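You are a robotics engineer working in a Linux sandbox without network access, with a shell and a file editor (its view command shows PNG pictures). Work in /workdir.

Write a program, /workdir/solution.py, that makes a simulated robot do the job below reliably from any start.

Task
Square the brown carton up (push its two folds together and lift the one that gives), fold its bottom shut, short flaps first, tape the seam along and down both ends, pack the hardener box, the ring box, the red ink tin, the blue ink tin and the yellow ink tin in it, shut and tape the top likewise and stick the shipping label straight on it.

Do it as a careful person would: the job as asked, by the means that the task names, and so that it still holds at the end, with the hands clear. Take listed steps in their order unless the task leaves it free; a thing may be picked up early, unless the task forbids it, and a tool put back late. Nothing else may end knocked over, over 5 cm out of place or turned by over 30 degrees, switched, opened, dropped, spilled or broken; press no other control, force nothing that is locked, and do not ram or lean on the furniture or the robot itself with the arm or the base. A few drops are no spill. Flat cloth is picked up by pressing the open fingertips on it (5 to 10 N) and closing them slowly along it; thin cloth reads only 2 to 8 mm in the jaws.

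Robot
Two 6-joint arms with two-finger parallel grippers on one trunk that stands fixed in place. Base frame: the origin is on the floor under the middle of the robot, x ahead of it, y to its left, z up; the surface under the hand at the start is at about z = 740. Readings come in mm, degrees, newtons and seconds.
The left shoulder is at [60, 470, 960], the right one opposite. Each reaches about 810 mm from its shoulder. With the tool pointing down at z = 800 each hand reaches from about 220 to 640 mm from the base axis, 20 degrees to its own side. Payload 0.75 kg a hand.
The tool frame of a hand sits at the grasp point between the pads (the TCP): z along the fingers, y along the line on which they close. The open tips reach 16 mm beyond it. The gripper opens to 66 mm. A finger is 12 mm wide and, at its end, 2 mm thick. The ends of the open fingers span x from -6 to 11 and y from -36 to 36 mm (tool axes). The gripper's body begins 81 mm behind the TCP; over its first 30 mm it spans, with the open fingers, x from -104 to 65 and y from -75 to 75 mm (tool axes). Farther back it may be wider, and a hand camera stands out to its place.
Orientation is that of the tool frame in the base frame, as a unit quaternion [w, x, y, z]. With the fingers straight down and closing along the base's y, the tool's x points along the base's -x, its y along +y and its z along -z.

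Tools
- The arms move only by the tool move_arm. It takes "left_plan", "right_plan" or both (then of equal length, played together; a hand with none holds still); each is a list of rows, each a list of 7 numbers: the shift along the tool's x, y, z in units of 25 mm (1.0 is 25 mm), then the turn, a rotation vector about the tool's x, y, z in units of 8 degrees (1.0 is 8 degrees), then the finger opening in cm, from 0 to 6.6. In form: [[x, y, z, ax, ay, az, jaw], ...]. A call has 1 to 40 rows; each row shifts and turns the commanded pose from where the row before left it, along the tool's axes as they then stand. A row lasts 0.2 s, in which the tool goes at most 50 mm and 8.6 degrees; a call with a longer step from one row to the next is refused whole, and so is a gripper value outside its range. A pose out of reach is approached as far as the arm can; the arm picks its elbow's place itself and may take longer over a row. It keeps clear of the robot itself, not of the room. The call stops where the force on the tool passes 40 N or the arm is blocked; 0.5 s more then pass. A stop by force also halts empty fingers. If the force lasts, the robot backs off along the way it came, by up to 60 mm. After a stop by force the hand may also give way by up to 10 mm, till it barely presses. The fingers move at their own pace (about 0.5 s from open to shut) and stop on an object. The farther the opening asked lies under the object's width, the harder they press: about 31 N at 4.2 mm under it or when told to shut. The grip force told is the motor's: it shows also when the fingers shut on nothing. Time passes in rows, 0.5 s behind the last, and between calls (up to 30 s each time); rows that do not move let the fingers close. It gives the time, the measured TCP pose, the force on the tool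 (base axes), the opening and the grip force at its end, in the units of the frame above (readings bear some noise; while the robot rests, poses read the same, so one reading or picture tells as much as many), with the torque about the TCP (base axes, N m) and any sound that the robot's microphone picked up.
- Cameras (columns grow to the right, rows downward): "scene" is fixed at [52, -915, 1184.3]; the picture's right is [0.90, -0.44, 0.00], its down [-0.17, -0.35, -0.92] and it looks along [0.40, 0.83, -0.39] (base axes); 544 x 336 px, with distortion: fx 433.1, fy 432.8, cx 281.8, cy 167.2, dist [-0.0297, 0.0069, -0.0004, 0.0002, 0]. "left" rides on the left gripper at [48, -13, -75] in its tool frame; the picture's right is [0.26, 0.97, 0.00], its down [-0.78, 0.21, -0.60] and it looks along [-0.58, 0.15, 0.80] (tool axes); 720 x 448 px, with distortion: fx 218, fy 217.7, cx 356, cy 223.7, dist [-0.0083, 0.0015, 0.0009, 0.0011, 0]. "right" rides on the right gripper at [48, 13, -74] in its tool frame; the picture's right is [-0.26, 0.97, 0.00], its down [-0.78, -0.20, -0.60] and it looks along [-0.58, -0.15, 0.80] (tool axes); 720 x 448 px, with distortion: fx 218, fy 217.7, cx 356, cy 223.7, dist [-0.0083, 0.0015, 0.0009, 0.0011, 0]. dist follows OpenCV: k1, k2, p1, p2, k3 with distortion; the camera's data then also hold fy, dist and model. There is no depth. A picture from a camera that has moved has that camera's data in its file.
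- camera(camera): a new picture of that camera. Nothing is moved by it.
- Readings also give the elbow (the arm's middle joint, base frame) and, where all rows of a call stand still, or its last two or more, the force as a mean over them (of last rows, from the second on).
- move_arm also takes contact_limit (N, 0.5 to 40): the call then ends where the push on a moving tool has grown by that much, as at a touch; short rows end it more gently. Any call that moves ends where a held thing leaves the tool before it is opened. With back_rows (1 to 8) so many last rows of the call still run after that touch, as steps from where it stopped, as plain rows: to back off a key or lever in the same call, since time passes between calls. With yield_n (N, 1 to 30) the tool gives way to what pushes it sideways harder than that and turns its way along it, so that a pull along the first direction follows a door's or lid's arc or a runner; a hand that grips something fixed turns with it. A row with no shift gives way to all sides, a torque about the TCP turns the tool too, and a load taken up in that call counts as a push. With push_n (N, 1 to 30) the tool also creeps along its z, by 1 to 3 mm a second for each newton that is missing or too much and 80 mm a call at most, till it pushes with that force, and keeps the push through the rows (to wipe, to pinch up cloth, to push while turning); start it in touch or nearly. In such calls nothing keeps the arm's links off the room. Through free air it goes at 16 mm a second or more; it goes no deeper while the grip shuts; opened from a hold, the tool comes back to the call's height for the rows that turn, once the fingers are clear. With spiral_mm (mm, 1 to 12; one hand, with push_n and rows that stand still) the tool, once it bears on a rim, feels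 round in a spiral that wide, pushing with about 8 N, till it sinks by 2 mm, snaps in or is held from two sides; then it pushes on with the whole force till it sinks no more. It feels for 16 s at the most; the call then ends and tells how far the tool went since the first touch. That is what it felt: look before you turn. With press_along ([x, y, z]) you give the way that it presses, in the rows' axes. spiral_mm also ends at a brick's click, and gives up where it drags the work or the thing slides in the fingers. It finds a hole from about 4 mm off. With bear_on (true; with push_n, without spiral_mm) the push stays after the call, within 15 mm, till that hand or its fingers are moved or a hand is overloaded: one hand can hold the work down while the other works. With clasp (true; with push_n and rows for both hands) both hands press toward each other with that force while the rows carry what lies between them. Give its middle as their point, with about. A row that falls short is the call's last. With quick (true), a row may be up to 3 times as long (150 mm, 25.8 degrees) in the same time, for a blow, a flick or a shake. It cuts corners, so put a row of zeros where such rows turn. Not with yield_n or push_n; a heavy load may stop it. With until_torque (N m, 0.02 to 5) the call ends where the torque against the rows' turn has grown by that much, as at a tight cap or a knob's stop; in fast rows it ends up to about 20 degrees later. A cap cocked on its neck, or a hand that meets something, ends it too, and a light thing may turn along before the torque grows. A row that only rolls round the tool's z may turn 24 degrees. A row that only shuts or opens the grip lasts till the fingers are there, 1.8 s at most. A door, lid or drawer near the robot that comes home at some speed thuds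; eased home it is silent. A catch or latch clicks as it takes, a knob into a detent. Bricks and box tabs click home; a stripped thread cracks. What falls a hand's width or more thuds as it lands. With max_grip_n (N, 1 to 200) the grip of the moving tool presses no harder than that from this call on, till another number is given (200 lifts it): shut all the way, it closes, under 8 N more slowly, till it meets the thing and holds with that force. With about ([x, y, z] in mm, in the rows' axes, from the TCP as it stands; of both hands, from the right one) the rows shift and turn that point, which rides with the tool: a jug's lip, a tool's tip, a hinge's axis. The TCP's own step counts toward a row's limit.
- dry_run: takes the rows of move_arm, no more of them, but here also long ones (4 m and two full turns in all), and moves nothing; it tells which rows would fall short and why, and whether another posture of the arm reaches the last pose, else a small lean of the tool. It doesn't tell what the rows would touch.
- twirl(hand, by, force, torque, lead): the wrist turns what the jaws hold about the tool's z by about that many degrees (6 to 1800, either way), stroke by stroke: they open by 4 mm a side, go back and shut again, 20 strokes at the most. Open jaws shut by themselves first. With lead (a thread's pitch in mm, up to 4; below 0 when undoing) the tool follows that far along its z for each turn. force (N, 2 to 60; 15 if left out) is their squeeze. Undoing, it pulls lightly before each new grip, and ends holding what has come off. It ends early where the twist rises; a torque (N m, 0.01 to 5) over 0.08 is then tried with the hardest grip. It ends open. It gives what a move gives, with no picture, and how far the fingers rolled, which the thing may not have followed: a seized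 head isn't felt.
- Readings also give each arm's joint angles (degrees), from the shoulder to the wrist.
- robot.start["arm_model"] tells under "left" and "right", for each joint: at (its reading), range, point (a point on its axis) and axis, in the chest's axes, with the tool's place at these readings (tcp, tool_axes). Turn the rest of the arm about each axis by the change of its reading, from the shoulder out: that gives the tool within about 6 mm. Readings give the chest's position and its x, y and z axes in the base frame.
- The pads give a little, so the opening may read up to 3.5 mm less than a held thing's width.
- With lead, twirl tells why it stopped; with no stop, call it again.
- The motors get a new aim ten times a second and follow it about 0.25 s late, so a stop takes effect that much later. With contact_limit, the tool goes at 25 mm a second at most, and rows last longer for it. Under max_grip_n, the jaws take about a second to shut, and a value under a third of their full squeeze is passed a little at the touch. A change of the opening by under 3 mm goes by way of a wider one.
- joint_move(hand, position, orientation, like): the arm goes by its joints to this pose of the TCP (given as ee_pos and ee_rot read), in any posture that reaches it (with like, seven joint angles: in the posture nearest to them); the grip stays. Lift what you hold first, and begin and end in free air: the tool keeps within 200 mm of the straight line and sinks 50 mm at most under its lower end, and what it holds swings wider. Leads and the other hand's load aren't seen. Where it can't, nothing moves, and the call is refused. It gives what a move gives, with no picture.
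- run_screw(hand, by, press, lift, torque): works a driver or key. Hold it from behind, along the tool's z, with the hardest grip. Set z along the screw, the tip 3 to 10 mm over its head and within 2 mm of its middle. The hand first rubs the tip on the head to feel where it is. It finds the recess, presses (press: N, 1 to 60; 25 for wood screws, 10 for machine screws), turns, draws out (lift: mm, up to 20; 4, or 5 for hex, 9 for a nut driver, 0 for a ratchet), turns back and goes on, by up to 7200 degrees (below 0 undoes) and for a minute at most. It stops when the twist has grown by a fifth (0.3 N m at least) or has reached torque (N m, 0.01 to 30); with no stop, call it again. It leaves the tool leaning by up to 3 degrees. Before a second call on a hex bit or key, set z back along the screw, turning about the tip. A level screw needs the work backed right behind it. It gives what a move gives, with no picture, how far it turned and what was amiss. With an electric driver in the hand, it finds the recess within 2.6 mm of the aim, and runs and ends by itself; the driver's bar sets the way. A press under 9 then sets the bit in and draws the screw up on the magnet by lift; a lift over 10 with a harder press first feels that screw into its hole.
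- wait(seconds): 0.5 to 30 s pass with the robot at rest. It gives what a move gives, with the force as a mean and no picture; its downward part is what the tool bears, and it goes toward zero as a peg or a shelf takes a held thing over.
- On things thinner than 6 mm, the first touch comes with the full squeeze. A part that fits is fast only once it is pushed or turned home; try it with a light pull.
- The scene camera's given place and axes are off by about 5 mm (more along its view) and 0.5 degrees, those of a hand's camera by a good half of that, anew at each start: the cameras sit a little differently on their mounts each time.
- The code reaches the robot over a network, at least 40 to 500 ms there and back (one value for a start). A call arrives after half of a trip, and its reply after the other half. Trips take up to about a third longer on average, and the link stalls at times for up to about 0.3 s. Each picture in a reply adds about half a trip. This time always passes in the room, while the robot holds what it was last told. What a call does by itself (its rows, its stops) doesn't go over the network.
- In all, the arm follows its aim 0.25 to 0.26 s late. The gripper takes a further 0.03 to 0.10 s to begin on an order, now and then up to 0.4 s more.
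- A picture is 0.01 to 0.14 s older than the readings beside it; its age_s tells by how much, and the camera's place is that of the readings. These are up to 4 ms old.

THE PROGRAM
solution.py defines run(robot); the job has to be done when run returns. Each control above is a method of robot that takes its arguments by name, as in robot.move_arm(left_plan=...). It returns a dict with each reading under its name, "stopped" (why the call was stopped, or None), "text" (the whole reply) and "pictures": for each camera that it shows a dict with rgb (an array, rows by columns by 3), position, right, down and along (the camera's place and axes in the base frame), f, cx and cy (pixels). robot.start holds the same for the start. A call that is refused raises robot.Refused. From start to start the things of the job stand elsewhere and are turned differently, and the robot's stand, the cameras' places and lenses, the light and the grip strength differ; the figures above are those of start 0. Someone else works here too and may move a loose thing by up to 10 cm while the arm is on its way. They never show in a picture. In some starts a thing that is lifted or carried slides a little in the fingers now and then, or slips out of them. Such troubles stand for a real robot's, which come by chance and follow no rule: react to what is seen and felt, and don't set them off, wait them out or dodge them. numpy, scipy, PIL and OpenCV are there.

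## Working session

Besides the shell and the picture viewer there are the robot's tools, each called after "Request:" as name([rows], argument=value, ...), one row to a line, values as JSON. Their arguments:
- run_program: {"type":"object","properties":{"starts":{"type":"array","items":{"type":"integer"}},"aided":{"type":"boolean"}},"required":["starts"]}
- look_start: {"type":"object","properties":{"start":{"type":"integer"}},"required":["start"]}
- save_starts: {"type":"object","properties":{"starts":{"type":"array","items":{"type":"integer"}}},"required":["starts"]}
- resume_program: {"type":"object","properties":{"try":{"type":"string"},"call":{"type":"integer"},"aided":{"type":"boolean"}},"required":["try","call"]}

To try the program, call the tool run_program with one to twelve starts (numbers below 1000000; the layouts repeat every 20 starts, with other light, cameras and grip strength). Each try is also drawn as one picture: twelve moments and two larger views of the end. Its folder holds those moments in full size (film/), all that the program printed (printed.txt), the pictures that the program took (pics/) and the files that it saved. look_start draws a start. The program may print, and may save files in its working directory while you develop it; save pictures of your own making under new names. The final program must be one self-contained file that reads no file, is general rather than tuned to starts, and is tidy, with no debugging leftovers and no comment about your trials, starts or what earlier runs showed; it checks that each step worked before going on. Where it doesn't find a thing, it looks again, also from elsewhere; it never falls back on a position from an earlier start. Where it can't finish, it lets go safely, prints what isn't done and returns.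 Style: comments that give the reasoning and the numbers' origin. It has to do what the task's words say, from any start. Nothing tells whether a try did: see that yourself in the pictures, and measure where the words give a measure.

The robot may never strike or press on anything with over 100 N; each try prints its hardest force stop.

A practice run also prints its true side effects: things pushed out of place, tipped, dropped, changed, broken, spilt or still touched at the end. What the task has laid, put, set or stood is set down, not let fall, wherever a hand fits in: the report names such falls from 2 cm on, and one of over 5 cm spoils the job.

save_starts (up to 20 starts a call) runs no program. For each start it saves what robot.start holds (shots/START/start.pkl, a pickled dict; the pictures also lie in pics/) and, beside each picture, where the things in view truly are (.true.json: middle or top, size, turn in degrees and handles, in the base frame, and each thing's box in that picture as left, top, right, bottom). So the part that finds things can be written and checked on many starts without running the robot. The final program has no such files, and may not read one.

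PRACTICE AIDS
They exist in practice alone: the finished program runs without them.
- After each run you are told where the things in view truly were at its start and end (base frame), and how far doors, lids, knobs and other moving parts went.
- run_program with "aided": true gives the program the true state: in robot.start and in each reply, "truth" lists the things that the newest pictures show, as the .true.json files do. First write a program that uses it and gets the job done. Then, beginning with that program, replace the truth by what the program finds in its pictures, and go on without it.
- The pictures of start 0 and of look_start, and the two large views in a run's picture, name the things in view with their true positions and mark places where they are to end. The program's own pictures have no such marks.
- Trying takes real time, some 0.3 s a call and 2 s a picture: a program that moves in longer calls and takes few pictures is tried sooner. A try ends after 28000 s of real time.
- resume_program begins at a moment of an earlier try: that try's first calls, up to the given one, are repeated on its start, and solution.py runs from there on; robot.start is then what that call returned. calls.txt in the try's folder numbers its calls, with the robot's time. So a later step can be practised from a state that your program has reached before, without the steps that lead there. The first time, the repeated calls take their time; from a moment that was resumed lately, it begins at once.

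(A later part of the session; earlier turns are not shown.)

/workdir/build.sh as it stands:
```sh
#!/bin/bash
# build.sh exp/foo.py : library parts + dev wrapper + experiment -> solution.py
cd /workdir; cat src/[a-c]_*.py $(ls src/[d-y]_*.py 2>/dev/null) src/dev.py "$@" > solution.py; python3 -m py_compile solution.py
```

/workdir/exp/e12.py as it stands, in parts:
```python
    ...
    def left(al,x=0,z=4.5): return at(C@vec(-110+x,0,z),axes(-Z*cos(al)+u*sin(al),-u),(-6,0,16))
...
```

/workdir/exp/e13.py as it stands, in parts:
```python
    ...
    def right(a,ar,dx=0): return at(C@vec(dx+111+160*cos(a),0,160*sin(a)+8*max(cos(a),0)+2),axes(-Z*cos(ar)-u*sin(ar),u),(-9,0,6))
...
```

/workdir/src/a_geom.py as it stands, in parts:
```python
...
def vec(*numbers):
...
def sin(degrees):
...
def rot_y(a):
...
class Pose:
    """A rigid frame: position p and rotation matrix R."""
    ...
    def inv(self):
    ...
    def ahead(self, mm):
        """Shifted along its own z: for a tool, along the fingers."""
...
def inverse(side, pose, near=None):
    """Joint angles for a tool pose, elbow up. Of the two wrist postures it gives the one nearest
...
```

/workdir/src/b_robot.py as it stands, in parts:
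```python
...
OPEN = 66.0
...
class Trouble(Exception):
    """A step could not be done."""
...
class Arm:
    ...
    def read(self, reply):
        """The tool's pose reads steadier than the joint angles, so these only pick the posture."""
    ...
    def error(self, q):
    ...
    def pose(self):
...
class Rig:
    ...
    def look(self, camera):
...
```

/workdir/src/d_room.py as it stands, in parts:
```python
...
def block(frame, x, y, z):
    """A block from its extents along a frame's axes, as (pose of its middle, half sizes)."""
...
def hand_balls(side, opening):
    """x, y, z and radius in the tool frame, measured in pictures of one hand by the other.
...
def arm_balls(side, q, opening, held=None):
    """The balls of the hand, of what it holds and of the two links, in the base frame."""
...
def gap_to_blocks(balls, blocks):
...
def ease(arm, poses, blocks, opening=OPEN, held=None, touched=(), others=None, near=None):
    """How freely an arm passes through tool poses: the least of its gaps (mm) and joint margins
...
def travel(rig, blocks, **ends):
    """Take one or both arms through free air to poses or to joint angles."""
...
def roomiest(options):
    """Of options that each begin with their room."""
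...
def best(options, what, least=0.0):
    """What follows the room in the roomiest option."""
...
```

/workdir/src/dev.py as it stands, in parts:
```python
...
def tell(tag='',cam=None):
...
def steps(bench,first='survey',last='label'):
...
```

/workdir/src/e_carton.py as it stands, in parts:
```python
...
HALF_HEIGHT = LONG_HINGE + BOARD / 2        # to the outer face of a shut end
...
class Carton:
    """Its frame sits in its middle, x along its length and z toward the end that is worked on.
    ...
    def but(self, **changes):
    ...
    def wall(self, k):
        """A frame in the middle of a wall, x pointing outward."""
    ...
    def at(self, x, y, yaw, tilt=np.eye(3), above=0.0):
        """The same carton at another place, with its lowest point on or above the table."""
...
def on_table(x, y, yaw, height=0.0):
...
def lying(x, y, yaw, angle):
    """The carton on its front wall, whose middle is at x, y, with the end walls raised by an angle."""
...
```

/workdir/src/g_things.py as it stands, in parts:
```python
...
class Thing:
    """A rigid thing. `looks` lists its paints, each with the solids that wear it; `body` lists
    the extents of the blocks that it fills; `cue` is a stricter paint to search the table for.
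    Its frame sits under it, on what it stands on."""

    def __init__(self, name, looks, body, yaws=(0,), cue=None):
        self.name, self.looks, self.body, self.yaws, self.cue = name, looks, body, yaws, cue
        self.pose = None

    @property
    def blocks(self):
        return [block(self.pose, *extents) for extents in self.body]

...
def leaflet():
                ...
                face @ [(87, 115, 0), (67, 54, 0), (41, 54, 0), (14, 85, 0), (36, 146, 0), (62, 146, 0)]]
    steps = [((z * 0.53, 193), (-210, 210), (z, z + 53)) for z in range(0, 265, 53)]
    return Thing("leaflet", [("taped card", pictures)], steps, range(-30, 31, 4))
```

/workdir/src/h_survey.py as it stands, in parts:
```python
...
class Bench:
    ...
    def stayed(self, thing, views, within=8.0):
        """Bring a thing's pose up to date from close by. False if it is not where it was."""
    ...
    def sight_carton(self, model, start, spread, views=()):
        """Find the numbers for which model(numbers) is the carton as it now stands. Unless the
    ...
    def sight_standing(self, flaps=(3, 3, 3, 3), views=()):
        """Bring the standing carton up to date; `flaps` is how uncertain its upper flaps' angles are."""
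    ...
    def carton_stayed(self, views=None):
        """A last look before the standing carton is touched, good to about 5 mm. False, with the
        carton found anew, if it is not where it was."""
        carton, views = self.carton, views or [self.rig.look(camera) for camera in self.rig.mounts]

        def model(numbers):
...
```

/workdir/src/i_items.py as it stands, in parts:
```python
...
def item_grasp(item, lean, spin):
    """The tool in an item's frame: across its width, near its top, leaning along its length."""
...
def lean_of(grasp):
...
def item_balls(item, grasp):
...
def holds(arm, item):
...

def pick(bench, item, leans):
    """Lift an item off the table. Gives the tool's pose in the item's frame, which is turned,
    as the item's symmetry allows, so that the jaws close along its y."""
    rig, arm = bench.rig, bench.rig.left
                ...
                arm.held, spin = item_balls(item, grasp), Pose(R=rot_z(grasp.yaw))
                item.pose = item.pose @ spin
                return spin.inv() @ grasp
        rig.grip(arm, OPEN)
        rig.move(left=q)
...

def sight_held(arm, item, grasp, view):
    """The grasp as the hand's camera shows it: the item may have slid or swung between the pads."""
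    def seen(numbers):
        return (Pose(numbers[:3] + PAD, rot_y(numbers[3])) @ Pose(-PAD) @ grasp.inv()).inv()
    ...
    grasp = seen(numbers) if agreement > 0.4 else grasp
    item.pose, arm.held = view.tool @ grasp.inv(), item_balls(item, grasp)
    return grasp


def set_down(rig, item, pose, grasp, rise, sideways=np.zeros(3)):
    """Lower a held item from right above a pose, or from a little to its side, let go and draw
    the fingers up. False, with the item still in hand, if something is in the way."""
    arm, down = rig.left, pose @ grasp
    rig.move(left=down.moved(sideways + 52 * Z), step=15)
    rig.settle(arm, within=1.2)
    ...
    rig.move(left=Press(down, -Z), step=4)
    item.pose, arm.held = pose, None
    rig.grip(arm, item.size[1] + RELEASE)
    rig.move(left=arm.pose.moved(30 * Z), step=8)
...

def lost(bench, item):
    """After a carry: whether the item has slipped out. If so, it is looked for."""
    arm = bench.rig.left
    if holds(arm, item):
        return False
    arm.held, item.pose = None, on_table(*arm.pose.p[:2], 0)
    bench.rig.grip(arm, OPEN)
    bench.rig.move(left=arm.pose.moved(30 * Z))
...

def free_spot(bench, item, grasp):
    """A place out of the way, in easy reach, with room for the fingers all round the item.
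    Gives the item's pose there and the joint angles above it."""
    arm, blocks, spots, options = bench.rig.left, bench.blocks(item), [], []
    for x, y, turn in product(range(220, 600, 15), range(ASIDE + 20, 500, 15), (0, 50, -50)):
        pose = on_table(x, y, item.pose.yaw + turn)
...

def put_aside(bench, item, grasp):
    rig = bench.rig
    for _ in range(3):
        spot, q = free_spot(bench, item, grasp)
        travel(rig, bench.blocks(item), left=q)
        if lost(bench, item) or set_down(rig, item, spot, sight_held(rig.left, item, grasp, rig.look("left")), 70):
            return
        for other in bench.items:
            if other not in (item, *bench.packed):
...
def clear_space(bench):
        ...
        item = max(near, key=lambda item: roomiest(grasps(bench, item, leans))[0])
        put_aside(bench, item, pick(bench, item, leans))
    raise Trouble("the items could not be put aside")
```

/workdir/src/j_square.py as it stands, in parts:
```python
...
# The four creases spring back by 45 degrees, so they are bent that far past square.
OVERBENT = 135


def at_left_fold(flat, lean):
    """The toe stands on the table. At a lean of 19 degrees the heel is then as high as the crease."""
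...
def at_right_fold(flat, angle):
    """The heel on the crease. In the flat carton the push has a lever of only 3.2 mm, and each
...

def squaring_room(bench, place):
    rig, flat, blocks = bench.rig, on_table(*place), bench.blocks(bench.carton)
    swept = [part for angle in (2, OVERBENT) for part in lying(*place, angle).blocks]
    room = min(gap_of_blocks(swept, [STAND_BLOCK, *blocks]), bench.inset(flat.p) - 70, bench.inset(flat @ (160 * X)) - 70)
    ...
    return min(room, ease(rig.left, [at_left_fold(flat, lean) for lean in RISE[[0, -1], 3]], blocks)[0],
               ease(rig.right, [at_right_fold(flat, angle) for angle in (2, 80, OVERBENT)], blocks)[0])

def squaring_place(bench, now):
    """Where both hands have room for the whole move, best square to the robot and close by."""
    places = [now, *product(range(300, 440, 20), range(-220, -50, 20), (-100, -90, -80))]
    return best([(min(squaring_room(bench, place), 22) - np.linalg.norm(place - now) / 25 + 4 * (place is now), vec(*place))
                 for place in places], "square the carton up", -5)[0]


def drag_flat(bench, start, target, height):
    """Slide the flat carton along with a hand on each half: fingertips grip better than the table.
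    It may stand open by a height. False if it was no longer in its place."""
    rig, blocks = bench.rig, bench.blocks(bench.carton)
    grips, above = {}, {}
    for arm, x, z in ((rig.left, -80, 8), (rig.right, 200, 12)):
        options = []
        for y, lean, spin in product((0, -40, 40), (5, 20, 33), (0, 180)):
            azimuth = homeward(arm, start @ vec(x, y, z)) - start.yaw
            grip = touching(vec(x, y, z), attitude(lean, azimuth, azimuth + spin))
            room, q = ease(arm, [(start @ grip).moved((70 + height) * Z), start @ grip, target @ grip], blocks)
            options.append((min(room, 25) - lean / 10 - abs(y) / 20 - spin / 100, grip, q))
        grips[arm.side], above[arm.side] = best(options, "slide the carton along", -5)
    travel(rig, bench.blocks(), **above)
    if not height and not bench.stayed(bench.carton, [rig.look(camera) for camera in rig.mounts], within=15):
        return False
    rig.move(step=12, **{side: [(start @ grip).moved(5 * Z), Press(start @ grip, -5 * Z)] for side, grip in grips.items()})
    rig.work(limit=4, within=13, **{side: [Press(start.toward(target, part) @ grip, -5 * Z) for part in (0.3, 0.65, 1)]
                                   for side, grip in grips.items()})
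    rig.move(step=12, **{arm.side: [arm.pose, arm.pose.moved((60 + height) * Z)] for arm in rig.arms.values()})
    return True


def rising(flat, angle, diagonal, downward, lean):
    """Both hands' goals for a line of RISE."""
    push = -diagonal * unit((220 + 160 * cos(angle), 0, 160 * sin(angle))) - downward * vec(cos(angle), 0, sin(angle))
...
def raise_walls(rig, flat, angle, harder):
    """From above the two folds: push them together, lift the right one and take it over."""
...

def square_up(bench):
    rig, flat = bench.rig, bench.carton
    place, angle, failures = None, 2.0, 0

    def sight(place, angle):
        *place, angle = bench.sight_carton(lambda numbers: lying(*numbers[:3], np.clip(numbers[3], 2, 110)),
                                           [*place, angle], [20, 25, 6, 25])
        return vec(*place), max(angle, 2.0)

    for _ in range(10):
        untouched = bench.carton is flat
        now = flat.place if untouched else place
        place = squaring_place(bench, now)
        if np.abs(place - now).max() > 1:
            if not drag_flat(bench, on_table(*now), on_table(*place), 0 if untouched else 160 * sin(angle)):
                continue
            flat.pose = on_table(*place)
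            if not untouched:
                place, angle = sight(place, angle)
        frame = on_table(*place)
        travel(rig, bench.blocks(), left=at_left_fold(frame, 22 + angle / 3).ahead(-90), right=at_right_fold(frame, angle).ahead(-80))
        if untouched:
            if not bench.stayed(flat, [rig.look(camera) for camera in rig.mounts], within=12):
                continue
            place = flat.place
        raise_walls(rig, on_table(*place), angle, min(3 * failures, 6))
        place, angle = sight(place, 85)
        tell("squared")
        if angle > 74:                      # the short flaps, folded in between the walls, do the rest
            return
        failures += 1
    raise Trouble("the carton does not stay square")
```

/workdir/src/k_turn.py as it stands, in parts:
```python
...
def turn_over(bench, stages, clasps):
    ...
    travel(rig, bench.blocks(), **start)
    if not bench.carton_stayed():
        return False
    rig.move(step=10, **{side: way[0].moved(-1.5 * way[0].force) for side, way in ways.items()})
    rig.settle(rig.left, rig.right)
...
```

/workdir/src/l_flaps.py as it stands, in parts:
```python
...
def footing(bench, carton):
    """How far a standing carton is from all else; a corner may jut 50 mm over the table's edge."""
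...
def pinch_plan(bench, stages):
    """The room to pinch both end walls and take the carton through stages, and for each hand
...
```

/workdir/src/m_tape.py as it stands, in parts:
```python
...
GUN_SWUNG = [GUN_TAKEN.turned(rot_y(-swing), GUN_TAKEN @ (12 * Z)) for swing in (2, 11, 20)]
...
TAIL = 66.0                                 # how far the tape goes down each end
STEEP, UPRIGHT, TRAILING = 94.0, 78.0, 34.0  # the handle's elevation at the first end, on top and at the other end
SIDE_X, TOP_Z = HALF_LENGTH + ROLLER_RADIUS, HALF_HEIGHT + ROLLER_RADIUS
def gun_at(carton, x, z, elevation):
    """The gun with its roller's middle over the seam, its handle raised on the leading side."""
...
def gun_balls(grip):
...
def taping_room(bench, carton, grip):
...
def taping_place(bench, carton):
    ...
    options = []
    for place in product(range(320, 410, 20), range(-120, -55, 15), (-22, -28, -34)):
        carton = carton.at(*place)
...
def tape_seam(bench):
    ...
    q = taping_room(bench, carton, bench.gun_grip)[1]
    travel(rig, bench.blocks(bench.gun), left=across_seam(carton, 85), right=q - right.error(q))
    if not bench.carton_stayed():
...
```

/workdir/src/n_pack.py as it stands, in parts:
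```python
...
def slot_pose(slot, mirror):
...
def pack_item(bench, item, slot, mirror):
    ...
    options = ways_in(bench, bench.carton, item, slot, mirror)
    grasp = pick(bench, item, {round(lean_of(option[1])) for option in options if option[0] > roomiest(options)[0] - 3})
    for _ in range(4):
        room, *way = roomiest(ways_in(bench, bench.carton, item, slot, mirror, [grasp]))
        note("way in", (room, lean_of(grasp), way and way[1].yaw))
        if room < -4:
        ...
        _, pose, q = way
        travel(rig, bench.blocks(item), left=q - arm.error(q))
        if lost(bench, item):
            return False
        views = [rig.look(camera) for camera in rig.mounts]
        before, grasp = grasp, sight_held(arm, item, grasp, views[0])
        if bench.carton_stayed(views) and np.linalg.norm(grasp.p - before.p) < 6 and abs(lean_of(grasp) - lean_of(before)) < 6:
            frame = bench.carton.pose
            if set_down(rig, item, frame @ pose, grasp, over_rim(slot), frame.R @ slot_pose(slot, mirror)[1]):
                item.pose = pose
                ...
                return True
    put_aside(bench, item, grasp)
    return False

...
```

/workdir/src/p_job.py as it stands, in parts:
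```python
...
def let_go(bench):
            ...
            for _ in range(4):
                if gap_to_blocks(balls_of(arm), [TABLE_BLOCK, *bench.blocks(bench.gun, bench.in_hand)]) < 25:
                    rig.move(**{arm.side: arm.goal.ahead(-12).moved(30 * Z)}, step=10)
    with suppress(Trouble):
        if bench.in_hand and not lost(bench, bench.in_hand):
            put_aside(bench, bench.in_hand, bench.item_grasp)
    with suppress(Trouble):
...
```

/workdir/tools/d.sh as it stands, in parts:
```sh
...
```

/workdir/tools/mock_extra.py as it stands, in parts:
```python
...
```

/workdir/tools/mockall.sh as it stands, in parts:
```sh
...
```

```bash
cd /workdir; python3 - <<'E'
import re
def sub(path, pairs):
    s=open(path).read()
    for a,b in pairs:
        assert s.count(a)==1,(path,a,s.count(a))
        s=s.replace(a,b)
    open(path,'w').write(s)
sub('src/i_items.py',[
('''    """Lift an item off the table. Gives the tool's pose in the item's frame, which is turned,
    as the item's symmetry allows, so that the jaws close along its y."""''',
'''    """Lift an item off the table. Its frame is turned, as its symmetry allows, so that the jaws
    close along its y."""'''),
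('''                item.pose = item.pose @ spin
                return spin.inv() @ grasp
''','''                item.pose, bench.in_hand, bench.item_grasp = item.pose @ spin, item, spin.inv() @ grasp
                return
'''),
('''def sight_held(arm, item, grasp, view):
    """The grasp as the hand's camera shows it: the item may have slid or swung between the pads."""
    def seen''','''def sight_held(bench, view):
    """Take the grasp as the hand's camera shows it: the item may have slid or swung between the pads."""
    arm, item, grasp = bench.rig.left, bench.in_hand, bench.item_grasp

    def seen'''),
('''    item.pose, arm.held = view.tool @ grasp.inv(), item_balls(item, grasp)
    return grasp
''','''    item.pose, arm.held, bench.item_grasp = view.tool @ grasp.inv(), item_balls(item, grasp), grasp
'''),
('def set_down(rig, item, pose, grasp, rise, sideways=np.zeros(3)):\n    """Lower a held item','def set_down(bench, pose, rise, sideways=np.zeros(3)):\n    """Lower the held item'),
('''    arm, down = rig.left, pose @ grasp
''','''    rig, arm, item, down = bench.rig, bench.rig.left, bench.in_hand, pose @ bench.item_grasp
'''),
('    item.pose, arm.held = pose, None\n','    item.pose, arm.held, bench.in_hand = pose, None, None\n'),
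('''def lost(bench, item):''','def lost(bench):'),
('''    arm = bench.rig.left
    if holds(arm, item):
        return False
    arm.held, item.pose = None, on_table(*arm.pose.p[:2], 0)
''','''    arm, item = bench.rig.left, bench.in_hand
    if holds(arm, item):
        return False
    item.pose, arm.held, bench.in_hand = on_table(*arm.pose.p[:2], 0), None, None
'''),
('''def free_spot(bench, item, grasp):
    """A place out of the way, in easy reach, with room for the fingers all round the item.''','''def free_spot(bench):
    """A place out of the way, in easy reach, with room for the fingers all round the held item.'''),
('''    arm, blocks, spots, options = bench.rig.left, bench.blocks(item), [], []
''','''    arm, item, grasp, blocks, spots, options = bench.rig.left, bench.in_hand, bench.item_grasp, bench.blocks(), [], []
'''),
('''def put_aside(bench, item, grasp):
    rig = bench.rig
    for _ in range(3):
        spot, q = free_spot(bench, item, grasp)
        travel(rig, bench.blocks(item), left=q)
        if lost(bench, item) or set_down(rig, item, spot, sight_held(rig.left, item, grasp, rig.look("left")), 70):
            return
''','''def put_aside(bench):
    rig, item = bench.rig, bench.in_hand
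    for _ in range(3):
        spot, q = free_spot(bench)
        travel(rig, bench.blocks(), left=q)
        if lost(bench):
            return
        sight_held(bench, rig.look("left"))
        if set_down(bench, spot, 70):
            return
'''),
('''        put_aside(bench, item, pick(bench, item, leans))
''','''        pick(bench, item, leans)
        put_aside(bench)
'''),
])
sub('src/n_pack.py',[
('''    grasp = pick(bench, item, {round''','''    pick(bench, item, {round'''),
('''        room, *way = roomiest(ways_in(bench, bench.carton, item, slot, mirror, [grasp]))
''','''        grasp = bench.item_grasp
        room, *way = roomiest(ways_in(bench, bench.carton, item, slot, mirror, [grasp]))
'''),
('''        travel(rig, bench.blocks(item), left=q - arm.error(q))
        if lost(bench, item):''','''        travel(rig, bench.blocks(), left=q - arm.error(q))
        if lost(bench):'''),
('''        before, grasp = grasp, sight_held(arm, item, grasp, views[0])
        if bench.carton_stayed(views) and np.linalg.norm(grasp.p - before.p) < 6 and abs(lean_of(grasp) - lean_of(before)) < 6:
            frame = bench.carton.pose
            if set_down(rig, item, frame @ pose, grasp, over_rim(slot), frame.R @ slot_pose(slot, mirror)[1]):''',
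'''        sight_held(bench, views[0])
        slid = max(np.linalg.norm(bench.item_grasp.p - grasp.p), abs(lean_of(bench.item_grasp) - lean_of(grasp)))
        if bench.carton_stayed(views) and slid < 6:
            frame = bench.carton.pose
            if set_down(bench, frame @ pose, over_rim(slot), frame.R @ slot_pose(slot, mirror)[1]):'''),
('    put_aside(bench, item, grasp)\n','    put_aside(bench)\n'),
])
sub('src/p_job.py',[
('''not lost(bench, bench.in_hand):
            put_aside(bench, bench.in_hand, bench.item_grasp)''','''not lost(bench):
            put_aside(bench)'''),
('bench.blocks(bench.gun, bench.in_hand)','bench.blocks(bench.gun)')])
sub('src/j_square.py',[
('''def square_up(bench):
    rig, flat = bench.rig, bench.carton
    place, angle, failures = None, 2.0, 0

    def sight(place, angle):
        *place, angle = bench.sight_carton(lambda numbers: lying(*numbers[:3], np.clip(numbers[3], 2, 110)),
                                           [*place, angle], [20, 25, 6, 25])
        return vec(*place), max(angle, 2.0)

    for _ in range(10):
        untouched = bench.carton is flat
        now = flat.place if untouched else place
        place = squaring_place(bench, now)
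        if np.abs(place - now).max() > 1:
            if not drag_flat(bench, on_table(*now), on_table(*place), 0 if untouched else 160 * sin(angle)):
                continue
            flat.pose = on_table(*place)
            if not untouched:
                place, angle = sight(place, angle)
        frame = on_table(*place)
        travel(rig, bench.blocks(), left=at_left_fold(frame, 22 + angle / 3).ahead(-90), right=at_right_fold(frame, angle).ahead(-80))
        if untouched:
            if not bench.stayed(flat, [rig.look(camera) for camera in rig.mounts], within=12):
                continue
            place = flat.place
        raise_walls(rig, on_table(*place), angle, min(3 * failures, 6))
        place, angle = sight(place, 85)
        tell("squared")
        if angle > 74:                      # the short flaps, folded in between the walls, do the rest
            return
        failures += 1
    raise Trouble("the carton does not stay square")
''','''def as_it_lies(carton):
    """The frame under its front wall, and the angle of its end walls."""
    if isinstance(carton, Thing):
        return carton.pose, FOLDED
    return on_table(*carton.wall(3).p[:2], carton.pose.yaw), carton.shear + 90


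def sight_lying(bench, flat, angle):
    bench.sight_carton(lambda numbers: lying(*numbers[:3], np.clip(numbers[3], FOLDED, 110)),
                       [*flat.p[:2], flat.yaw, angle], [20, 25, 6, 25])


def square_up(bench):
    rig, failures = bench.rig, 0
    if isinstance(bench.carton, Carton):
        sight_lying(bench, *as_it_lies(bench.carton))
    for _ in range(12):
        flat, angle = as_it_lies(bench.carton)
        if angle > 74:                      # the short flaps, folded in between the walls, do the rest
            return
        place = squaring_place(bench, flat)
        if place is not flat:
            drag_flat(bench, flat, place, angle)
            flat, angle = as_it_lies(bench.carton)
            if squaring_room(bench, flat) < 0:
                continue
        rig.left.jaw = rig.right.jaw = OPEN
        travel(rig, bench.blocks(), left=at_left_fold(flat, 22 + angle / 3).ahead(-90), right=at_right_fold(flat, angle).ahead(-80))
        if bench.carton_stayed():
            flat = as_it_lies(bench.carton)[0]
            bench.carton = lying(*flat.p[:2], flat.yaw, angle)
            raise_walls(rig, flat, angle, min(3 * failures, 6))
            sight_lying(bench, flat, 85)
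            tell("squared")
            failures += 1
    raise Trouble("the carton does not stay square")
'''),
('''def squaring_room(bench, place):
    rig, flat, blocks = bench.rig, on_table(*place), bench.blocks(bench.carton)
    swept = [part for angle in (2, OVERBENT) for part in lying(*place, angle).blocks]''',
'''def squaring_room(bench, flat):
    rig, blocks = bench.rig, bench.blocks(bench.carton)
    swept = [part for angle in (FOLDED, OVERBENT) for part in lying(*flat.p[:2], flat.yaw, angle).blocks]'''),
('for angle in (2, 80, OVERBENT)]','for angle in (FOLDED, 80, OVERBENT)]'),
('''    places = [now, *product(range(300, 440, 20), range(-220, -50, 20), (-100, -90, -80))]
    return best([(min(squaring_room(bench, place), 22) - np.linalg.norm(place - now) / 25 + 4 * (place is now), vec(*place))
                 for place in places], "square the carton up", -5)[0]
''','''    options = []
    for flat in [now, *(on_table(*place) for place in product(range(300, 440, 20), range(-220, -50, 20), (-100, -90, -80)))]:
        way = np.hypot(np.linalg.norm(flat.p - now.p), flat.yaw - now.yaw)
        options.append((min(squaring_room(bench, flat), 22) - way / 25 + 4 * (flat is now), flat))
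    return best(options, "square the carton up", -5)[0]
'''),
('''def drag_flat(bench, start, target, height):
    """Slide the flat carton along with a hand on each half: fingertips grip better than the table.
    It may stand open by a height. False if it was no longer in its place."""
    rig, blocks = bench.rig, bench.blocks(bench.carton)
''','''def drag_flat(bench, start, target, angle):
    """Slide the flat carton along with a hand on each half: fingertips grip better than the table.
    If it stands partly open, they press it flat again."""
    rig, blocks, height = bench.rig, bench.blocks(bench.carton), 160 * sin(angle - FOLDED)
'''),
('''    if not height and not bench.stayed(bench.carton, [rig.look(camera) for camera in rig.mounts], within=15):
        return False
''','''    if not bench.carton_stayed():
        return
'''),
('''for arm in rig.arms.values()})
    return True
''','''for arm in rig.arms.values()})
    if isinstance(bench.carton, Thing):
        bench.carton.pose = target
    else:
        sight_lying(bench, target, angle)
'''),
('''OVERBENT = 135
''','''FOLDED, OVERBENT = 2.0, 135.0
'''),
])
sub('src/h_survey.py',[
('''        """A last look before the standing carton is touched, good to about 5 mm. False, with the
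        carton found anew, if it is not where it was."""
        carton, views = self.carton, views or [self.rig.look(camera) for camera in self.rig.mounts]
''','''        """A last look before the carton is touched, good to about 5 mm. False, with the carton
        found anew, if it is not where it was."""
        carton, views = self.carton, views or [self.rig.look(camera) for camera in self.rig.mounts]
        if isinstance(carton, Thing):
            return self.stayed(carton, views, within=13)
''')])
E
cat > tools/sub.py <<'E'
def sub(path, pairs):
    path='/workdir/'+path; s=open(path).read()
    for a,b in pairs:
        assert s.count(a)==1,(path,a,s.count(a))
        s=s.replace(a,b)
    open(path,'w').write(s)
E
cat > exp/all.py <<'E'

def main(bench): steps(bench)
E
./build.sh exp/all.py; time python3 tools/mock.py 14 2>&1 | grep -v '\. look\|\. work' | cut -c1-150 | tail -70
```

```text
[25 35s] Traceback (most recent call last):
  File "/workdir/solution.py", line 2607, in run
  File "/workdir/solution.py", line 2643, in main
  File "/workdir/solution.py", line 2638, in steps
  File "/workdir/solution.py", line 2499, in done
  File "/workdir/solution.py", line 1269, in survey
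  File "/workdir/solution.py", line 1168, in whiten
AttributeError: '_V' object has no attribute 'camera'

14 mock: robot time 35 s, 8 calls, 17 pics, cpu 0.4 s
real	0m1.050s
user	0m0.774s
sys	0m0.119s
```

```bash
cd /workdir; echo "g['STEPS'][0]=('survey',survey)" >> tools/mock_extra.py; sed -i "s/g\['say'\]=lambda \*a:'line ' in str(a\[0\]) and print('    ERR',' '.join(re.findall(r'in (\\\\w+)\\\\n',a\[0\])),a\[0\].strip().split('\\\\n')\[-1\])/g['say']=lambda *a:'line ' in str(a[0]) and print('    ERR',' '.join(re.findall(r'in (\\\\w+)\\\\n',a[0])),a[0].strip().split('\\\\n')[-1],*a[1:])/" tools/mock.py; grep -n ERR tools/mock.py; time python3 tools/mock.py 14 2>&1 | grep -v '\. look\|\. work\|carton still\|\. carton\|\. held\|ink tin 1.00\|box 1.00\|gun in hand' | cut -c1-130 | tail -70
```

```text
41:    g['note']=note; g['say']=lambda *a:'line ' in str(a[0]) and print('    ERR',' '.join(re.findall(r'in (\w+)\n',a[0])),a[0].strip().split('\n')[-1],*a[1:])
[1 7s] CHECKPOINT survey wall=0
[1 7s]  . take red ink tin 14.34
[7 16s]  . put the red ink tin aside 28.59 P[430. 250. 740.]z[0.0, 0.0, 1.0]y0 [  31.   24.   99.   -0.   57. -149.]
[15 26s]  . take ring box 4.32
[21 35s]  . put the ring box aside 27.89 P[460. 370. 740.]z[0.0, 0.0, 1.0]y71 [ 22.  24. 105. -19.  53. -75.]
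[29 47s] CHECKPOINT clear wall=1
[29 47s]  . square the carton up 16.82 P[400. -80. 740.]z[0.0, 0.0, 1.0]y-80
[29 47s]  . slide the carton along 11.42 P[-87.  -5.  21.]z[0.44, 0.32, -0.84]y-144 [54. 43. 75. -0. 29.  0.]
[29 47s]  . slide the carton along 24.50 P[201.  -1.  28.]z[-0.03, 0.08, -1.0]y-68 [ 22.  19. 110.  -0.  46.   0.]
[58 106s] CHECKPOINT square wall=2
[58 106s]  . tape the carton 23.81 [380. -75. -28.]
[58 106s]  . stand the carton on end 20.97
[70 128s]  . place [350. -75. -72.]
[79 141s] CHECKPOINT stood wall=7
[79 141s]  . tape the carton 23.81 [380. -75. -28.]
[79 141s]  . fold the short flaps 20.25
[96 169s] CHECKPOINT short wall=10
[96 169s]  . bend the long flaps 17.88
[118 202s] CHECKPOINT long wall=11
[121 206s]  . tape gun 1.00 [0. 0. 0.]
[171 304s]  . tape gun 1.00 [0. 0. 0.]
[176 310s] CHECKPOINT taped wall=12
[176 310s]  . tape the carton 15.87 [400. -60. -28.]
[176 310s]  . turn the carton upright 9.82
[187 338s]  . place [360.   5. -20.]
[194 345s] CHECKPOINT upright wall=30
[194 345s]  . bend the long flaps 14.70
[212 370s] CHECKPOINT flared wall=31
[216 373s]  . pack the carton 7.86
[216 373s]  . take ring box 12.90
[222 384s]  . way in 5.11 20.00 90.00
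[235 407s]  . take red ink tin 13.02
[241 419s]  . way in 7.11 26.00 75.05
[254 443s]  . take blue ink tin 13.86
[260 451s]  . way in 12.24 8.00 119.91
[273 470s]  . take yellow ink tin 12.83
[279 481s]  . way in 8.38 26.00 -104.92
[292 506s]  . take hardener box 13.85
[298 515s]  . way in 13.82 8.00 90.00
[312 536s] CHECKPOINT packed wall=33
[312 536s]  . tape the carton 15.87 [400. -60. -28.]
[312 536s]  . fold the short flaps 18.25
[329 563s] CHECKPOINT short2 wall=37
[329 563s]  . bend the long flaps 17.00
[350 593s] CHECKPOINT long2 wall=37
[353 597s]  . tape gun 1.00 [0. 0. 0.]
[402 692s]  . tape gun 1.00 [0. 0. 0.]
[407 698s] CHECKPOINT taped2 wall=38
[407 698s]  . take the label 15.00 P[-16.   2.   0.]z[1.0, 0.0, 0.0]y-90 14.00 [ 57.  40. 100.  88. -47.  42.]
[414 707s]  . label feeder 1.00 [0. 0. 0.]
[424 723s]  . press the label on 8.94 [[-1. -0.  0.]
 [-0.  1.  0.]
 [-0.  0. -1.]] [ 49.  48.  29. -13.  94.  55.]
[428 731s]  . label in hand 1.00 [0. 0. 0.] 20.50
[445 774s]  . label 1.00 [0. 0. 0.] -0.00
[446 775s] CHECKPOINT label wall=39
done
14 mock: robot time 775 s, 300 calls, 138 pics, cpu 39.0 s
real	0m39.435s
user	0m39.114s
sys	0m0.182s
```

```bash
cd /workdir; time tools/mockall.sh 2>&1 | cut -c1-420
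```

```text
take ring box -13.4; take ring box -9.1; way in 5.6; done; 0  848 s, 333 calls, 142 pics, cpu 37.0 s
way in 5.3; take blue ink tin 3.9; way in 4.0; done; 1  810 s, 316 calls, 140 pics, cpu 37.2 s
way in 5.4; done; 2  802 s, 323 calls, 142 pics, cpu 36.6 s
slide the carton along -0.1; way in 5.3; done; 3  838 s, 327 calls, 142 pics, cpu 36.8 s
way in 5.4; done; 4  787 s, 312 calls, 140 pics, cpu 36.2 s
way in 5.5; take the label 5.8; done; 5  833 s, 328 calls, 142 pics, cpu 37.9 s
done; 6  821 s, 326 calls, 142 pics, cpu 38.0 s
way in 5.2; done; 7  858 s, 342 calls, 144 pics, cpu 36.9 s
take ring box 1.8; slide the carton along 0.0; way in 5.7; done; 8  846 s, 340 calls, 144 pics, cpu 38.5 s
take ring box 0.2; tape the carton -inf; Trouble: there is no room to tape the carton.;     ERR  TROUBLE line done turn_upright taping_place best sol.Trouble: there is no room to tape the carton; tape the carton -inf; Trouble: there is no room to tape the carton.;     ERR  TROUBLE line done turn_upright taping_place best sol.Trouble: there is no room to tape the carton; tape the carton -inf; Trouble: there is no room
take ring box -8.0; square the carton up 3.8; turn the carton upright 4.5; done; 10  805 s, 312 calls, 137 pics, cpu 39.4 s
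slide the carton along 5.5; way in 5.6; done; 11  832 s, 326 calls, 142 pics, cpu 37.3 s
way in 5.5; way in 6.0; done; 12  814 s, 317 calls, 140 pics, cpu 35.0 s
take ring box 4.1; slide the carton along 3.7; way in 5.7; done; 13  852 s, 338 calls, 144 pics, cpu 34.7 s
take ring box 4.3; way in 5.1; done; 14  775 s, 300 calls, 138 pics, cpu 36.0 s
slide the carton along -4.0; stand the carton on end 5.5; way in 5.6; way in 5.6; done; 15  802 s, 316 calls, 140 pics, cpu 36.5 s
take ring box 0.3; square the carton up 3.2; turn the carton upright 4.5; way in 5.6; done; 16  822 s, 322 calls, 139 pics, cpu 39.7 s
take ring box 2.4; slide the carton along -1.7; way in 5.2; way in 4.1; take hardener box 6.0; done; 17  843 s, 329 calls, 142 pics, cpu 38.4 s
way in 5.3; way in 5.5; done; 18  813 s, 314 calls, 140 pics, cpu 44.6 s
way in 5.7; done; 19  768 s, 311 calls, 140 pics, cpu 36.0 s
real	6m18.134s
user	12m6.899s
sys	0m0.988s
```

```bash
cd /workdir; cat > exp/m9.py <<'E'

def main(bench):
    steps(bench,last='taped')
    for t in [bench.feeder,bench.leaflet,bench.gun,*bench.items]: print(t.name,t.place)
    print('table',bench.table.p,bench.carton.place)
    carton=Carton(Pose(), lower=(90,) * 4)
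    for place in product(range(320, 450, 20), range(-120, -55, 30), (-28,)):
        c=carton.at(*place)
        print(place,vec(footing(bench,c),pinch_plan(bench,[c])[0],*(taping_room(bench,c,g)[0] for g in GUN_SWUNG[::2]),label_plan(bench,c.but(upper=[90]*4).at(*place))[0]))
E
./build.sh exp/m9.py; python3 tools/mock.py -q 9 2>&1 | tail -36
```

```text
    low: take ring box 0.2
done
label feeder [476.5 205.4 -89.2]
leaflet [551.1 -88.4  -4.6]
tape gun [ 538.6 -485.7   24.8]
ring box [340.  445.   43.4]
red ink tin [415. 370.  50.]
blue ink tin [520. 340.  30.]
yellow ink tin [238.3 282.    0. ]
hardener box [358.3 298.2 -36.6]
table [178.4 547.2 740. ] [340. -90. -28.]
(320, -120, -28) [11.5 18.3 -6.6 -6.6 15. ]
(320, -90, -28) [11.5 20.2 -6.6 -6.6 15. ]
(320, -60, -28) [11.5 20.2 -6.6 -6.6 15. ]
(340, -120, -28) [ 31.5  17.4 -13.8 -13.8  15. ]
(340, -90, -28) [ 31.5  20.2 -12.1 -12.1  15. ]
(340, -60, -28) [ 31.5  20.2 -10.4 -10.4  15. ]
(360, -120, -28) [ 51.4  15.5 -24.4 -24.4  15. ]
(360, -90, -28) [ 51.5  19.2 -23.5 -23.5  15. ]
(360, -60, -28) [ 51.5  20.2 -22.5 -22.5  15. ]
(380, -120, -28) [ 31.5  13.4 -40.  -40.   15. ]
(380, -90, -28) [ 33.8  18.2 -37.7 -37.7  15. ]
(380, -60, -28) [ 36.2  20.2 -35.3 -35.3  15. ]
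(400, -120, -28) [ 11.5   3.5 -60.  -60.   15. ]
(400, -90, -28) [ 13.9   5.9 -57.6 -57.6  15. ]
(400, -60, -28) [ 16.3   8.2 -55.2 -55.2  15. ]
(420, -120, -28) [ -5.8  -6.5 -79.4 -79.4  15. ]
(420, -90, -28) [ -5.8  -6.5 -77.5 -77.5  15. ]
(420, -60, -28) [ -3.6  -6.7 -75.1 -75.1  15. ]
(440, -120, -28) [ -7.5  -6.5 -79.4 -79.4  15. ]
(440, -90, -28) [ -7.5  -9.3 -79.4 -79.4  15. ]
(440, -60, -28) [ -7.5  -9.4 -79.4 -79.4  15. ]
9 mock: robot time 339 s, 133 calls, 53 pics, cpu 13.2 s
```

```bash
cd /workdir; cat > exp/m9.py <<'E'

def main(bench):
    steps(bench,last='clear')
    carton=Carton(Pose(), lower=(90,) * 4); bench.carton=carton.at(340,-90,-28)
    L=bench.leaflet
    tilted=[block(L.pose@Pose(R=rot_y(-62)),(0,300),(-210,210),(-60,0))]
    low = HALF_HEIGHT - TAIL
    for place in product((320,330,340), (-90,), (-22,-28,-34,-40)):
        c=carton.at(*place); out=[]
        for grip in GUN_SWUNG[::2]:
          for off in (30,10):
            P=gun_at(c,SIDE_X+off,low,STEEP)@grip; B=arm_balls('right',inverse('right',P),22,gun_balls(grip))
            g=[gap_to_blocks(b[None],tilted) for b in B]; out+= [min(g),np.argmin(g),gap_to_blocks(B,L.blocks)]
        print(place,vec(*out),round(footing(bench,c)),round(pinch_plan(bench,[c])[0]),len(hand_balls('right',22)))
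E
./build.sh exp/m9.py; python3 tools/mock.py -q 9 2>&1 | tail -14
```

```text
done
(320, -90, -22) [21.5 55.  -2.9 38.4 55.  13.4 21.5 55.  -2.9 38.4 55.  13.4] 14 17 52
(320, -90, -28) [28.5 55.   3.7 44.7 55.  19.8 28.5 55.   3.7 44.7 55.  19.8] 12 20 52
(320, -90, -34) [37.4 55.  12.5 52.8 55.  28.3 37.4 55.  12.5 52.8 55.  28.3] 10 20 52
(320, -90, -40) [48.3 55.  23.5 62.7 55.  38.7 48.3 55.  23.5 62.7 55.  38.7] 11 20 52
(330, -90, -22) [ 12.7  55.  -10.6  29.6  55.    4.7  12.7  55.  -10.6  29.6  55.    4.7] 24 20 52
(330, -90, -28) [19.7 55.  -4.5 35.9 55.  10.9 19.7 55.  -4.5 35.9 55.  10.9] 22 20 52
(330, -90, -34) [28.6 55.   3.8 44.  55.  19.2 28.6 55.   3.8 44.  55.  19.2] 20 20 52
(330, -90, -40) [39.5 55.  14.5 53.9 55.  29.4 39.5 55.  14.5 53.9 55.  29.4] 21 20 52
(340, -90, -22) [  3.9  55.  -17.4  20.7  55.   -3.6   3.9  55.  -17.4  20.7  55.   -3.6] 34 20 52
(340, -90, -28) [ 10.9  55.  -12.1  27.1  55.    2.3  10.9  55.  -12.1  27.1  55.    2.3] 32 20 52
(340, -90, -34) [19.8 55.  -4.4 35.2 55.  10.3 19.8 55.  -4.4 35.2 55.  10.3] 30 20 52
(340, -90, -40) [30.7 55.   5.8 45.1 55.  20.2 30.7 55.   5.8 45.1 55.  20.2] 31 20 52
9 mock: robot time 73 s, 37 calls, 6 pics, cpu 1.7 s
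```

```bash
cd /workdir; python3 - <<'E'
exec(open('tools/sub.py').read())
sub('src/g_things.py',[
('''    the extents of the blocks that it fills; `cue` is a stricter paint to search the table for.
    Its frame sits under it, on what it stands on."""

    def __init__(self, name, looks, body, yaws=(0,), cue=None):
        self.name, self.looks, self.body, self.yaws, self.cue = name, looks, body, yaws, cue
        self.pose = None
''','''    the extents of the blocks that it fills, in the frame `lean`; `cue` is a stricter paint to
    search the table for. Its frame sits under it, on what it stands on."""

    def __init__(self, name, looks, body, yaws=(0,), cue=None, lean=Pose()):
        self.name, self.looks, self.body, self.yaws, self.cue, self.lean = name, looks, body, yaws, cue, lean
        self.pose = None
'''),
('block(self.pose, *extents) for extents in self.body]','block(self.pose @ self.lean, *extents) for extents in self.body]'),
('''    steps = [((z * 0.53, 193), (-210, 210), (z, z + 53)) for z in range(0, 265, 53)]
    return Thing("leaflet", [("taped card", pictures)], steps, range(-30, 31, 4))''',
'''    return Thing("leaflet", [("taped card", pictures)], [((0, 305), (-210, 210), (-150, 5))], range(-30, 31, 4), lean=face)''')])
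E
./build.sh exp/all.py; python3 tools/mock.py -q 9 2>&1 | tail -14
```

```text
    low: take ring box 0.2
    low: tape the carton -2.6
    low: way in 5.3
    low: tape the carton -2.6
Trouble: an arm has no room where it should go.
    ERR  TROUBLE line done tape_end tape_seam travel route sol.Trouble: an arm has no room where it should go
Trouble: an arm has no room where it should go.
    ERR  TROUBLE line done tape_end tape_seam travel route sol.Trouble: an arm has no room where it should go
Trouble: an arm has no room where it should go.
    ERR  TROUBLE line done tape_end tape_seam travel route sol.Trouble: an arm has no room where it should go
NOT DONE taped2
9 mock: robot time 715 s, 294 calls, 124 pics, cpu 34.3 s
```

```bash
cd /workdir; cat > exp/m9.py <<'E'

def main(bench):
    steps(bench,last='clear')
    carton=Carton(Pose(), lower=(90,) * 4); bench.carton=carton.at(340,-90,-28); rig=bench.rig
    blocks, low = bench.blocks(bench.carton, bench.gun), HALF_HEIGHT - TAIL
    stroke = [(SIDE_X + 30, low, STEEP), (SIDE_X, TOP_Z + 15, UPRIGHT), (0, TOP_Z, UPRIGHT), (-100, TOP_Z, 70),
              (-SIDE_X - 8, TOP_Z, TRAILING), (-SIDE_X - 8, low, TRAILING), (-SIDE_X - 25, low, 80)]
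    for place in product((320,330,340), (-105,-75), (-28,-34,-40)):
        c=carton.at(*place); grip=GUN_SWUNG[0]
        print(place,vec(footing(bench,c),pinch_plan(bench,[c])[0],*(taping_room(bench,c,g)[0] for g in GUN_SWUNG[::2]),label_plan(bench,c.but(upper=[90]*4).at(*place))[0]).round(),
          vec(*[ease(rig.right,[gun_at(c,*s)@grip],blocks,22,gun_balls(grip))[0] for s in stroke]).round())
E
./build.sh exp/m9.py; python3 tools/mock.py -q 9 2>&1 | tail -19
```

```text
(320, -105, -28) [12. 19. -7. -7. 15.] [22. 31. 24. 40. 21. -7. -3.]
(320, -105, -34) [10. 20. -7. -7. 15.] [24. 28. 27. 45. 26. -7.  5.]
(320, -105, -40) [11. 20. -6. -6. 15.] [24. 27. 32. 51. 27. -6. 13.]
(320, -75, -28) [12. 20. -7. -7. 15.] [24. 30. 25. 41. 21. -7. -3.]
(320, -75, -34) [10. 20. -7. -7. 15.] [24. 28. 29. 47. 26. -7.  5.]
(320, -75, -40) [11. 20. -6. -8. 15.] [25. 27. 33. 52. 20. -6. 13.]
(330, -105, -28) [22. 19. -7. -7. 15.] [14. 32. 24. 38. 29. -7.  7.]
(330, -105, -34) [20. 19. -6. -6. 15.] [23. 29. 27. 44. 35. -6. 15.]
(330, -105, -40) [21. 19. -4. -4. 15.] [24. 27. 31. 50. 28. -4. 23.]
(330, -75, -28) [22. 20. -7. -7. 15.] [16. 31. 25. 40. 29. -7.  7.]
(330, -75, -34) [20. 20. -6. -6. 15.] [24. 28. 28. 45. 29. -6. 15.]
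(330, -75, -40) [21. 20. -4. -8. 15.] [24. 28. 33. 51. 21. -4. 23.]
(340, -105, -28) [32. 19. -6. -6. 15.] [ 5. 32. 24. 37. 38. -6. 17.]
(340, -105, -34) [30. 19. -4. -4. 15.] [14. 29. 26. 43. 35. -4. 25.]
(340, -105, -40) [31. 18. -0. -0. 15.] [24. 27. 30. 49. 28. -0. 25.]
(340, -75, -28) [32. 20. -6. -6. 15.] [ 7. 31. 25. 38. 37. -6. 17.]
(340, -75, -34) [30. 20. -4. -4. 15.] [16. 29. 28. 44. 30. -4. 24.]
(340, -75, -40) [31. 20. -0. -7. 15.] [24. 28. 32. 50. 21. -0. 24.]
9 mock: robot time 73 s, 37 calls, 6 pics, cpu 2.9 s
```

```bash
cd /workdir; python3 - <<'E'
exec(open('tools/sub.py').read())
sub('src/m_tape.py',[
('94.0, 78.0, 34.0','94.0, 78.0, 37.0'),
('(-SIDE_X - 8, low, TRAILING), (-SIDE_X - 25, low, 80)]','(-SIDE_X - 8, low + 8, TRAILING), (-SIDE_X - 25, low, 80)]'),
('product(range(320, 410, 20), range(-120, -55, 15), (-22, -28, -34))','product(range(325, 410, 15), range(-120, -55, 15), (-22, -28, -34, -40))')])
E
./build.sh exp/all.py; python3 tools/mock.py -q 9 2>&1 | tail -8
cat > exp/r1.py <<'E'

RESUME='056_start14/ck_back2.pkl'
def main(bench):
    bench.sight_standing((1, 1, 15, 15))
    steps(bench,'label')
E
./build.sh exp/r1.py
```

```text
    low: take ring box 0.2
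    low: way in 5.3
done
9 mock: robot time 828 s, 316 calls, 140 pics, cpu 43.6 s
```

Request:
resume_program(try="056_start14", call=554, aided=true)

```text
start 14: the program ran to its end; ended at 935 s after 50 calls; force stops 0; side effects: none; picture: runs/059_start14/film.png
truly, at the start (base frame, mm): brown carton middle [430.0, -120.0, 742.0], turned -90.0 degrees; hardener box middle [532.0, 246.0, 756.0], turned 84.0 degrees; brown carton inside top [385.0, -120.0, 823.0], turned -90.0 degrees; ring box middle [452.0, 120.0, 752.0], turned -109.0 degrees; ink tin middle [364.0, 134.0, 760.0], turned 41.0 degrees; ink tin middle [356.0, 317.0, 760.0], turned -73.0 degrees; ink tin middle [320.0, 224.0, 760.0], turned -2.0 degrees; shipping label middle [570.0, 110.0, 815.0], turned -90.0 degrees; brown carton left bottom flap middle [343.0, -90.0, 748.0], turned to 0.0 degrees (shut 90.0, open 0.0); brown carton front bottom flap middle [339.0, -120.0, 742.0], turned to 0.0 degrees (shut 90.0, open 0.0); brown carton left wall middle [430.0, -90.0, 748.0], turned to 2.0 degrees (shut 90.0, open 0.0); brown carton back bottom flap middle [339.0, -280.0, 751.0], turned to 0.0 degrees (shut 90.0, open 0.0); label feeder middle [596.0, 110.0, 777.0], turned -90.0 degrees; brown carton left top flap middle [517.0, -90.0, 748.0], turned to 0.0 degrees (shut 90.0, open 0.0); brown carton back wall middle [430.0, -280.0, 751.0], turned to 178.0 degrees (shut 90.0, open 0.0); brown carton front top flap middle [521.0, -120.0, 742.0], turned to 0.0 degrees (shut 90.0, open 0.0)
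truly, at the end (base frame, mm): brown carton middle [354.0, -131.0, 792.0], turned 151.0 degrees; shipping label middle [411.0, -25.0, 845.0], turned -119.0 degrees; brown carton front top flap middle [373.0, -95.0, 843.0], turned to 90.3 degrees (shut 90.0, open 0.0); brown carton left top flap middle [457.0, -94.0, 839.0], turned to 90.1 degrees (shut 90.0, open 0.0); brown carton right top flap middle [332.0, -25.0, 835.0], turned to 95.3 degrees (shut 90.0, open 0.0); brown carton back top flap middle [415.0, -24.0, 843.0], turned to 90.3 degrees (shut 90.0, open 0.0); brown carton right wall middle [297.0, -5.0, 792.0], turned to 90.6 degrees (shut 90.0, open 0.0); brown carton left wall middle [492.0, -114.0, 792.0], turned to 90.6 degrees (shut 90.0, open 0.0); brown carton back wall middle [435.0, 11.0, 792.0], turned to 89.4 degrees (shut 90.0, open 0.0); brown carton front bottom flap middle [373.0, -95.0, 742.0], turned to 90.0 degrees (shut 90.0, open 0.0); label feeder middle [596.0, 110.0, 777.0], turned -90.0 degrees
truly, parts that move: brown carton left bottom flap turns from 90 (shut) to 0 (open) degrees: 0 at the start, 0 to 0 on the way, 0 at the end; brown carton front bottom flap turns from 90 (shut) to 0 (open) degrees: 0 at the start, 0 to 90 on the way, 90 at the end; brown carton left wall turns from 90 (shut) to 0 (open) degrees: 2 at the start, 2 to 90.6 on the way, 90.6 at the end; brown carton back bottom flap turns from 90 (shut) to 0 (open) degrees: 0 at the start, 0 to 0 on the way, 0 at the end; brown carton left top flap turns from 90 (shut) to 0 (open) degrees: 0 at the start, 0 to 91.2 on the way, 90.1 at the end; brown carton back wall turns from 90 (shut) to 0 (open) degrees: 178 at the start, 89.4 to 178 on the way, 89.4 at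 the end; brown carton front top flap turns from 90 (shut) to 0 (open) degrees: 0 at the start, 0 to 90.3 on the way, 90.3 at the end; brown carton right wall turns from 90 (shut) to 0 (open) degrees: 90.6 at the start, 90.6 to 90.6 on the way, 90.6 at the end
done
```

```bash
cd /workdir; tools/d.sh 059
```

```text
== /workdir/runs/059_start14
[558 852s]  carton 0.94 [398 -59 -29 -1 90 90 88 87]
[558 852s] seen: L err[-0.8 2.3 2.6] F[2 -3 0] w66 R err[2.8 -8.7 -0] F[3 2 -0] w50 | C[397 -59 792] y151.3 W 91/91 B 90? 90? 90 90? T 91 95 90 90
[565 861s]  label feeder 0.69 [-0.8 -0.7 0]
[579 881s]  carton still 0.73 [-0.2 -0.2 0.7]
[579 881s]  press the label on 8.94 [[-1 -0 0]
 [-0 1 0]
 [-0 0 -1]] [50 48 30 -13 94 57]
[583 889s]  label in hand 0.59 [-1.1 -5.9 -0.3] 20.04
[603 934s]  label 0.91 [-3.1 -2.1 0] 0.02
[604 935s] CHECKPOINT label wall=75
```

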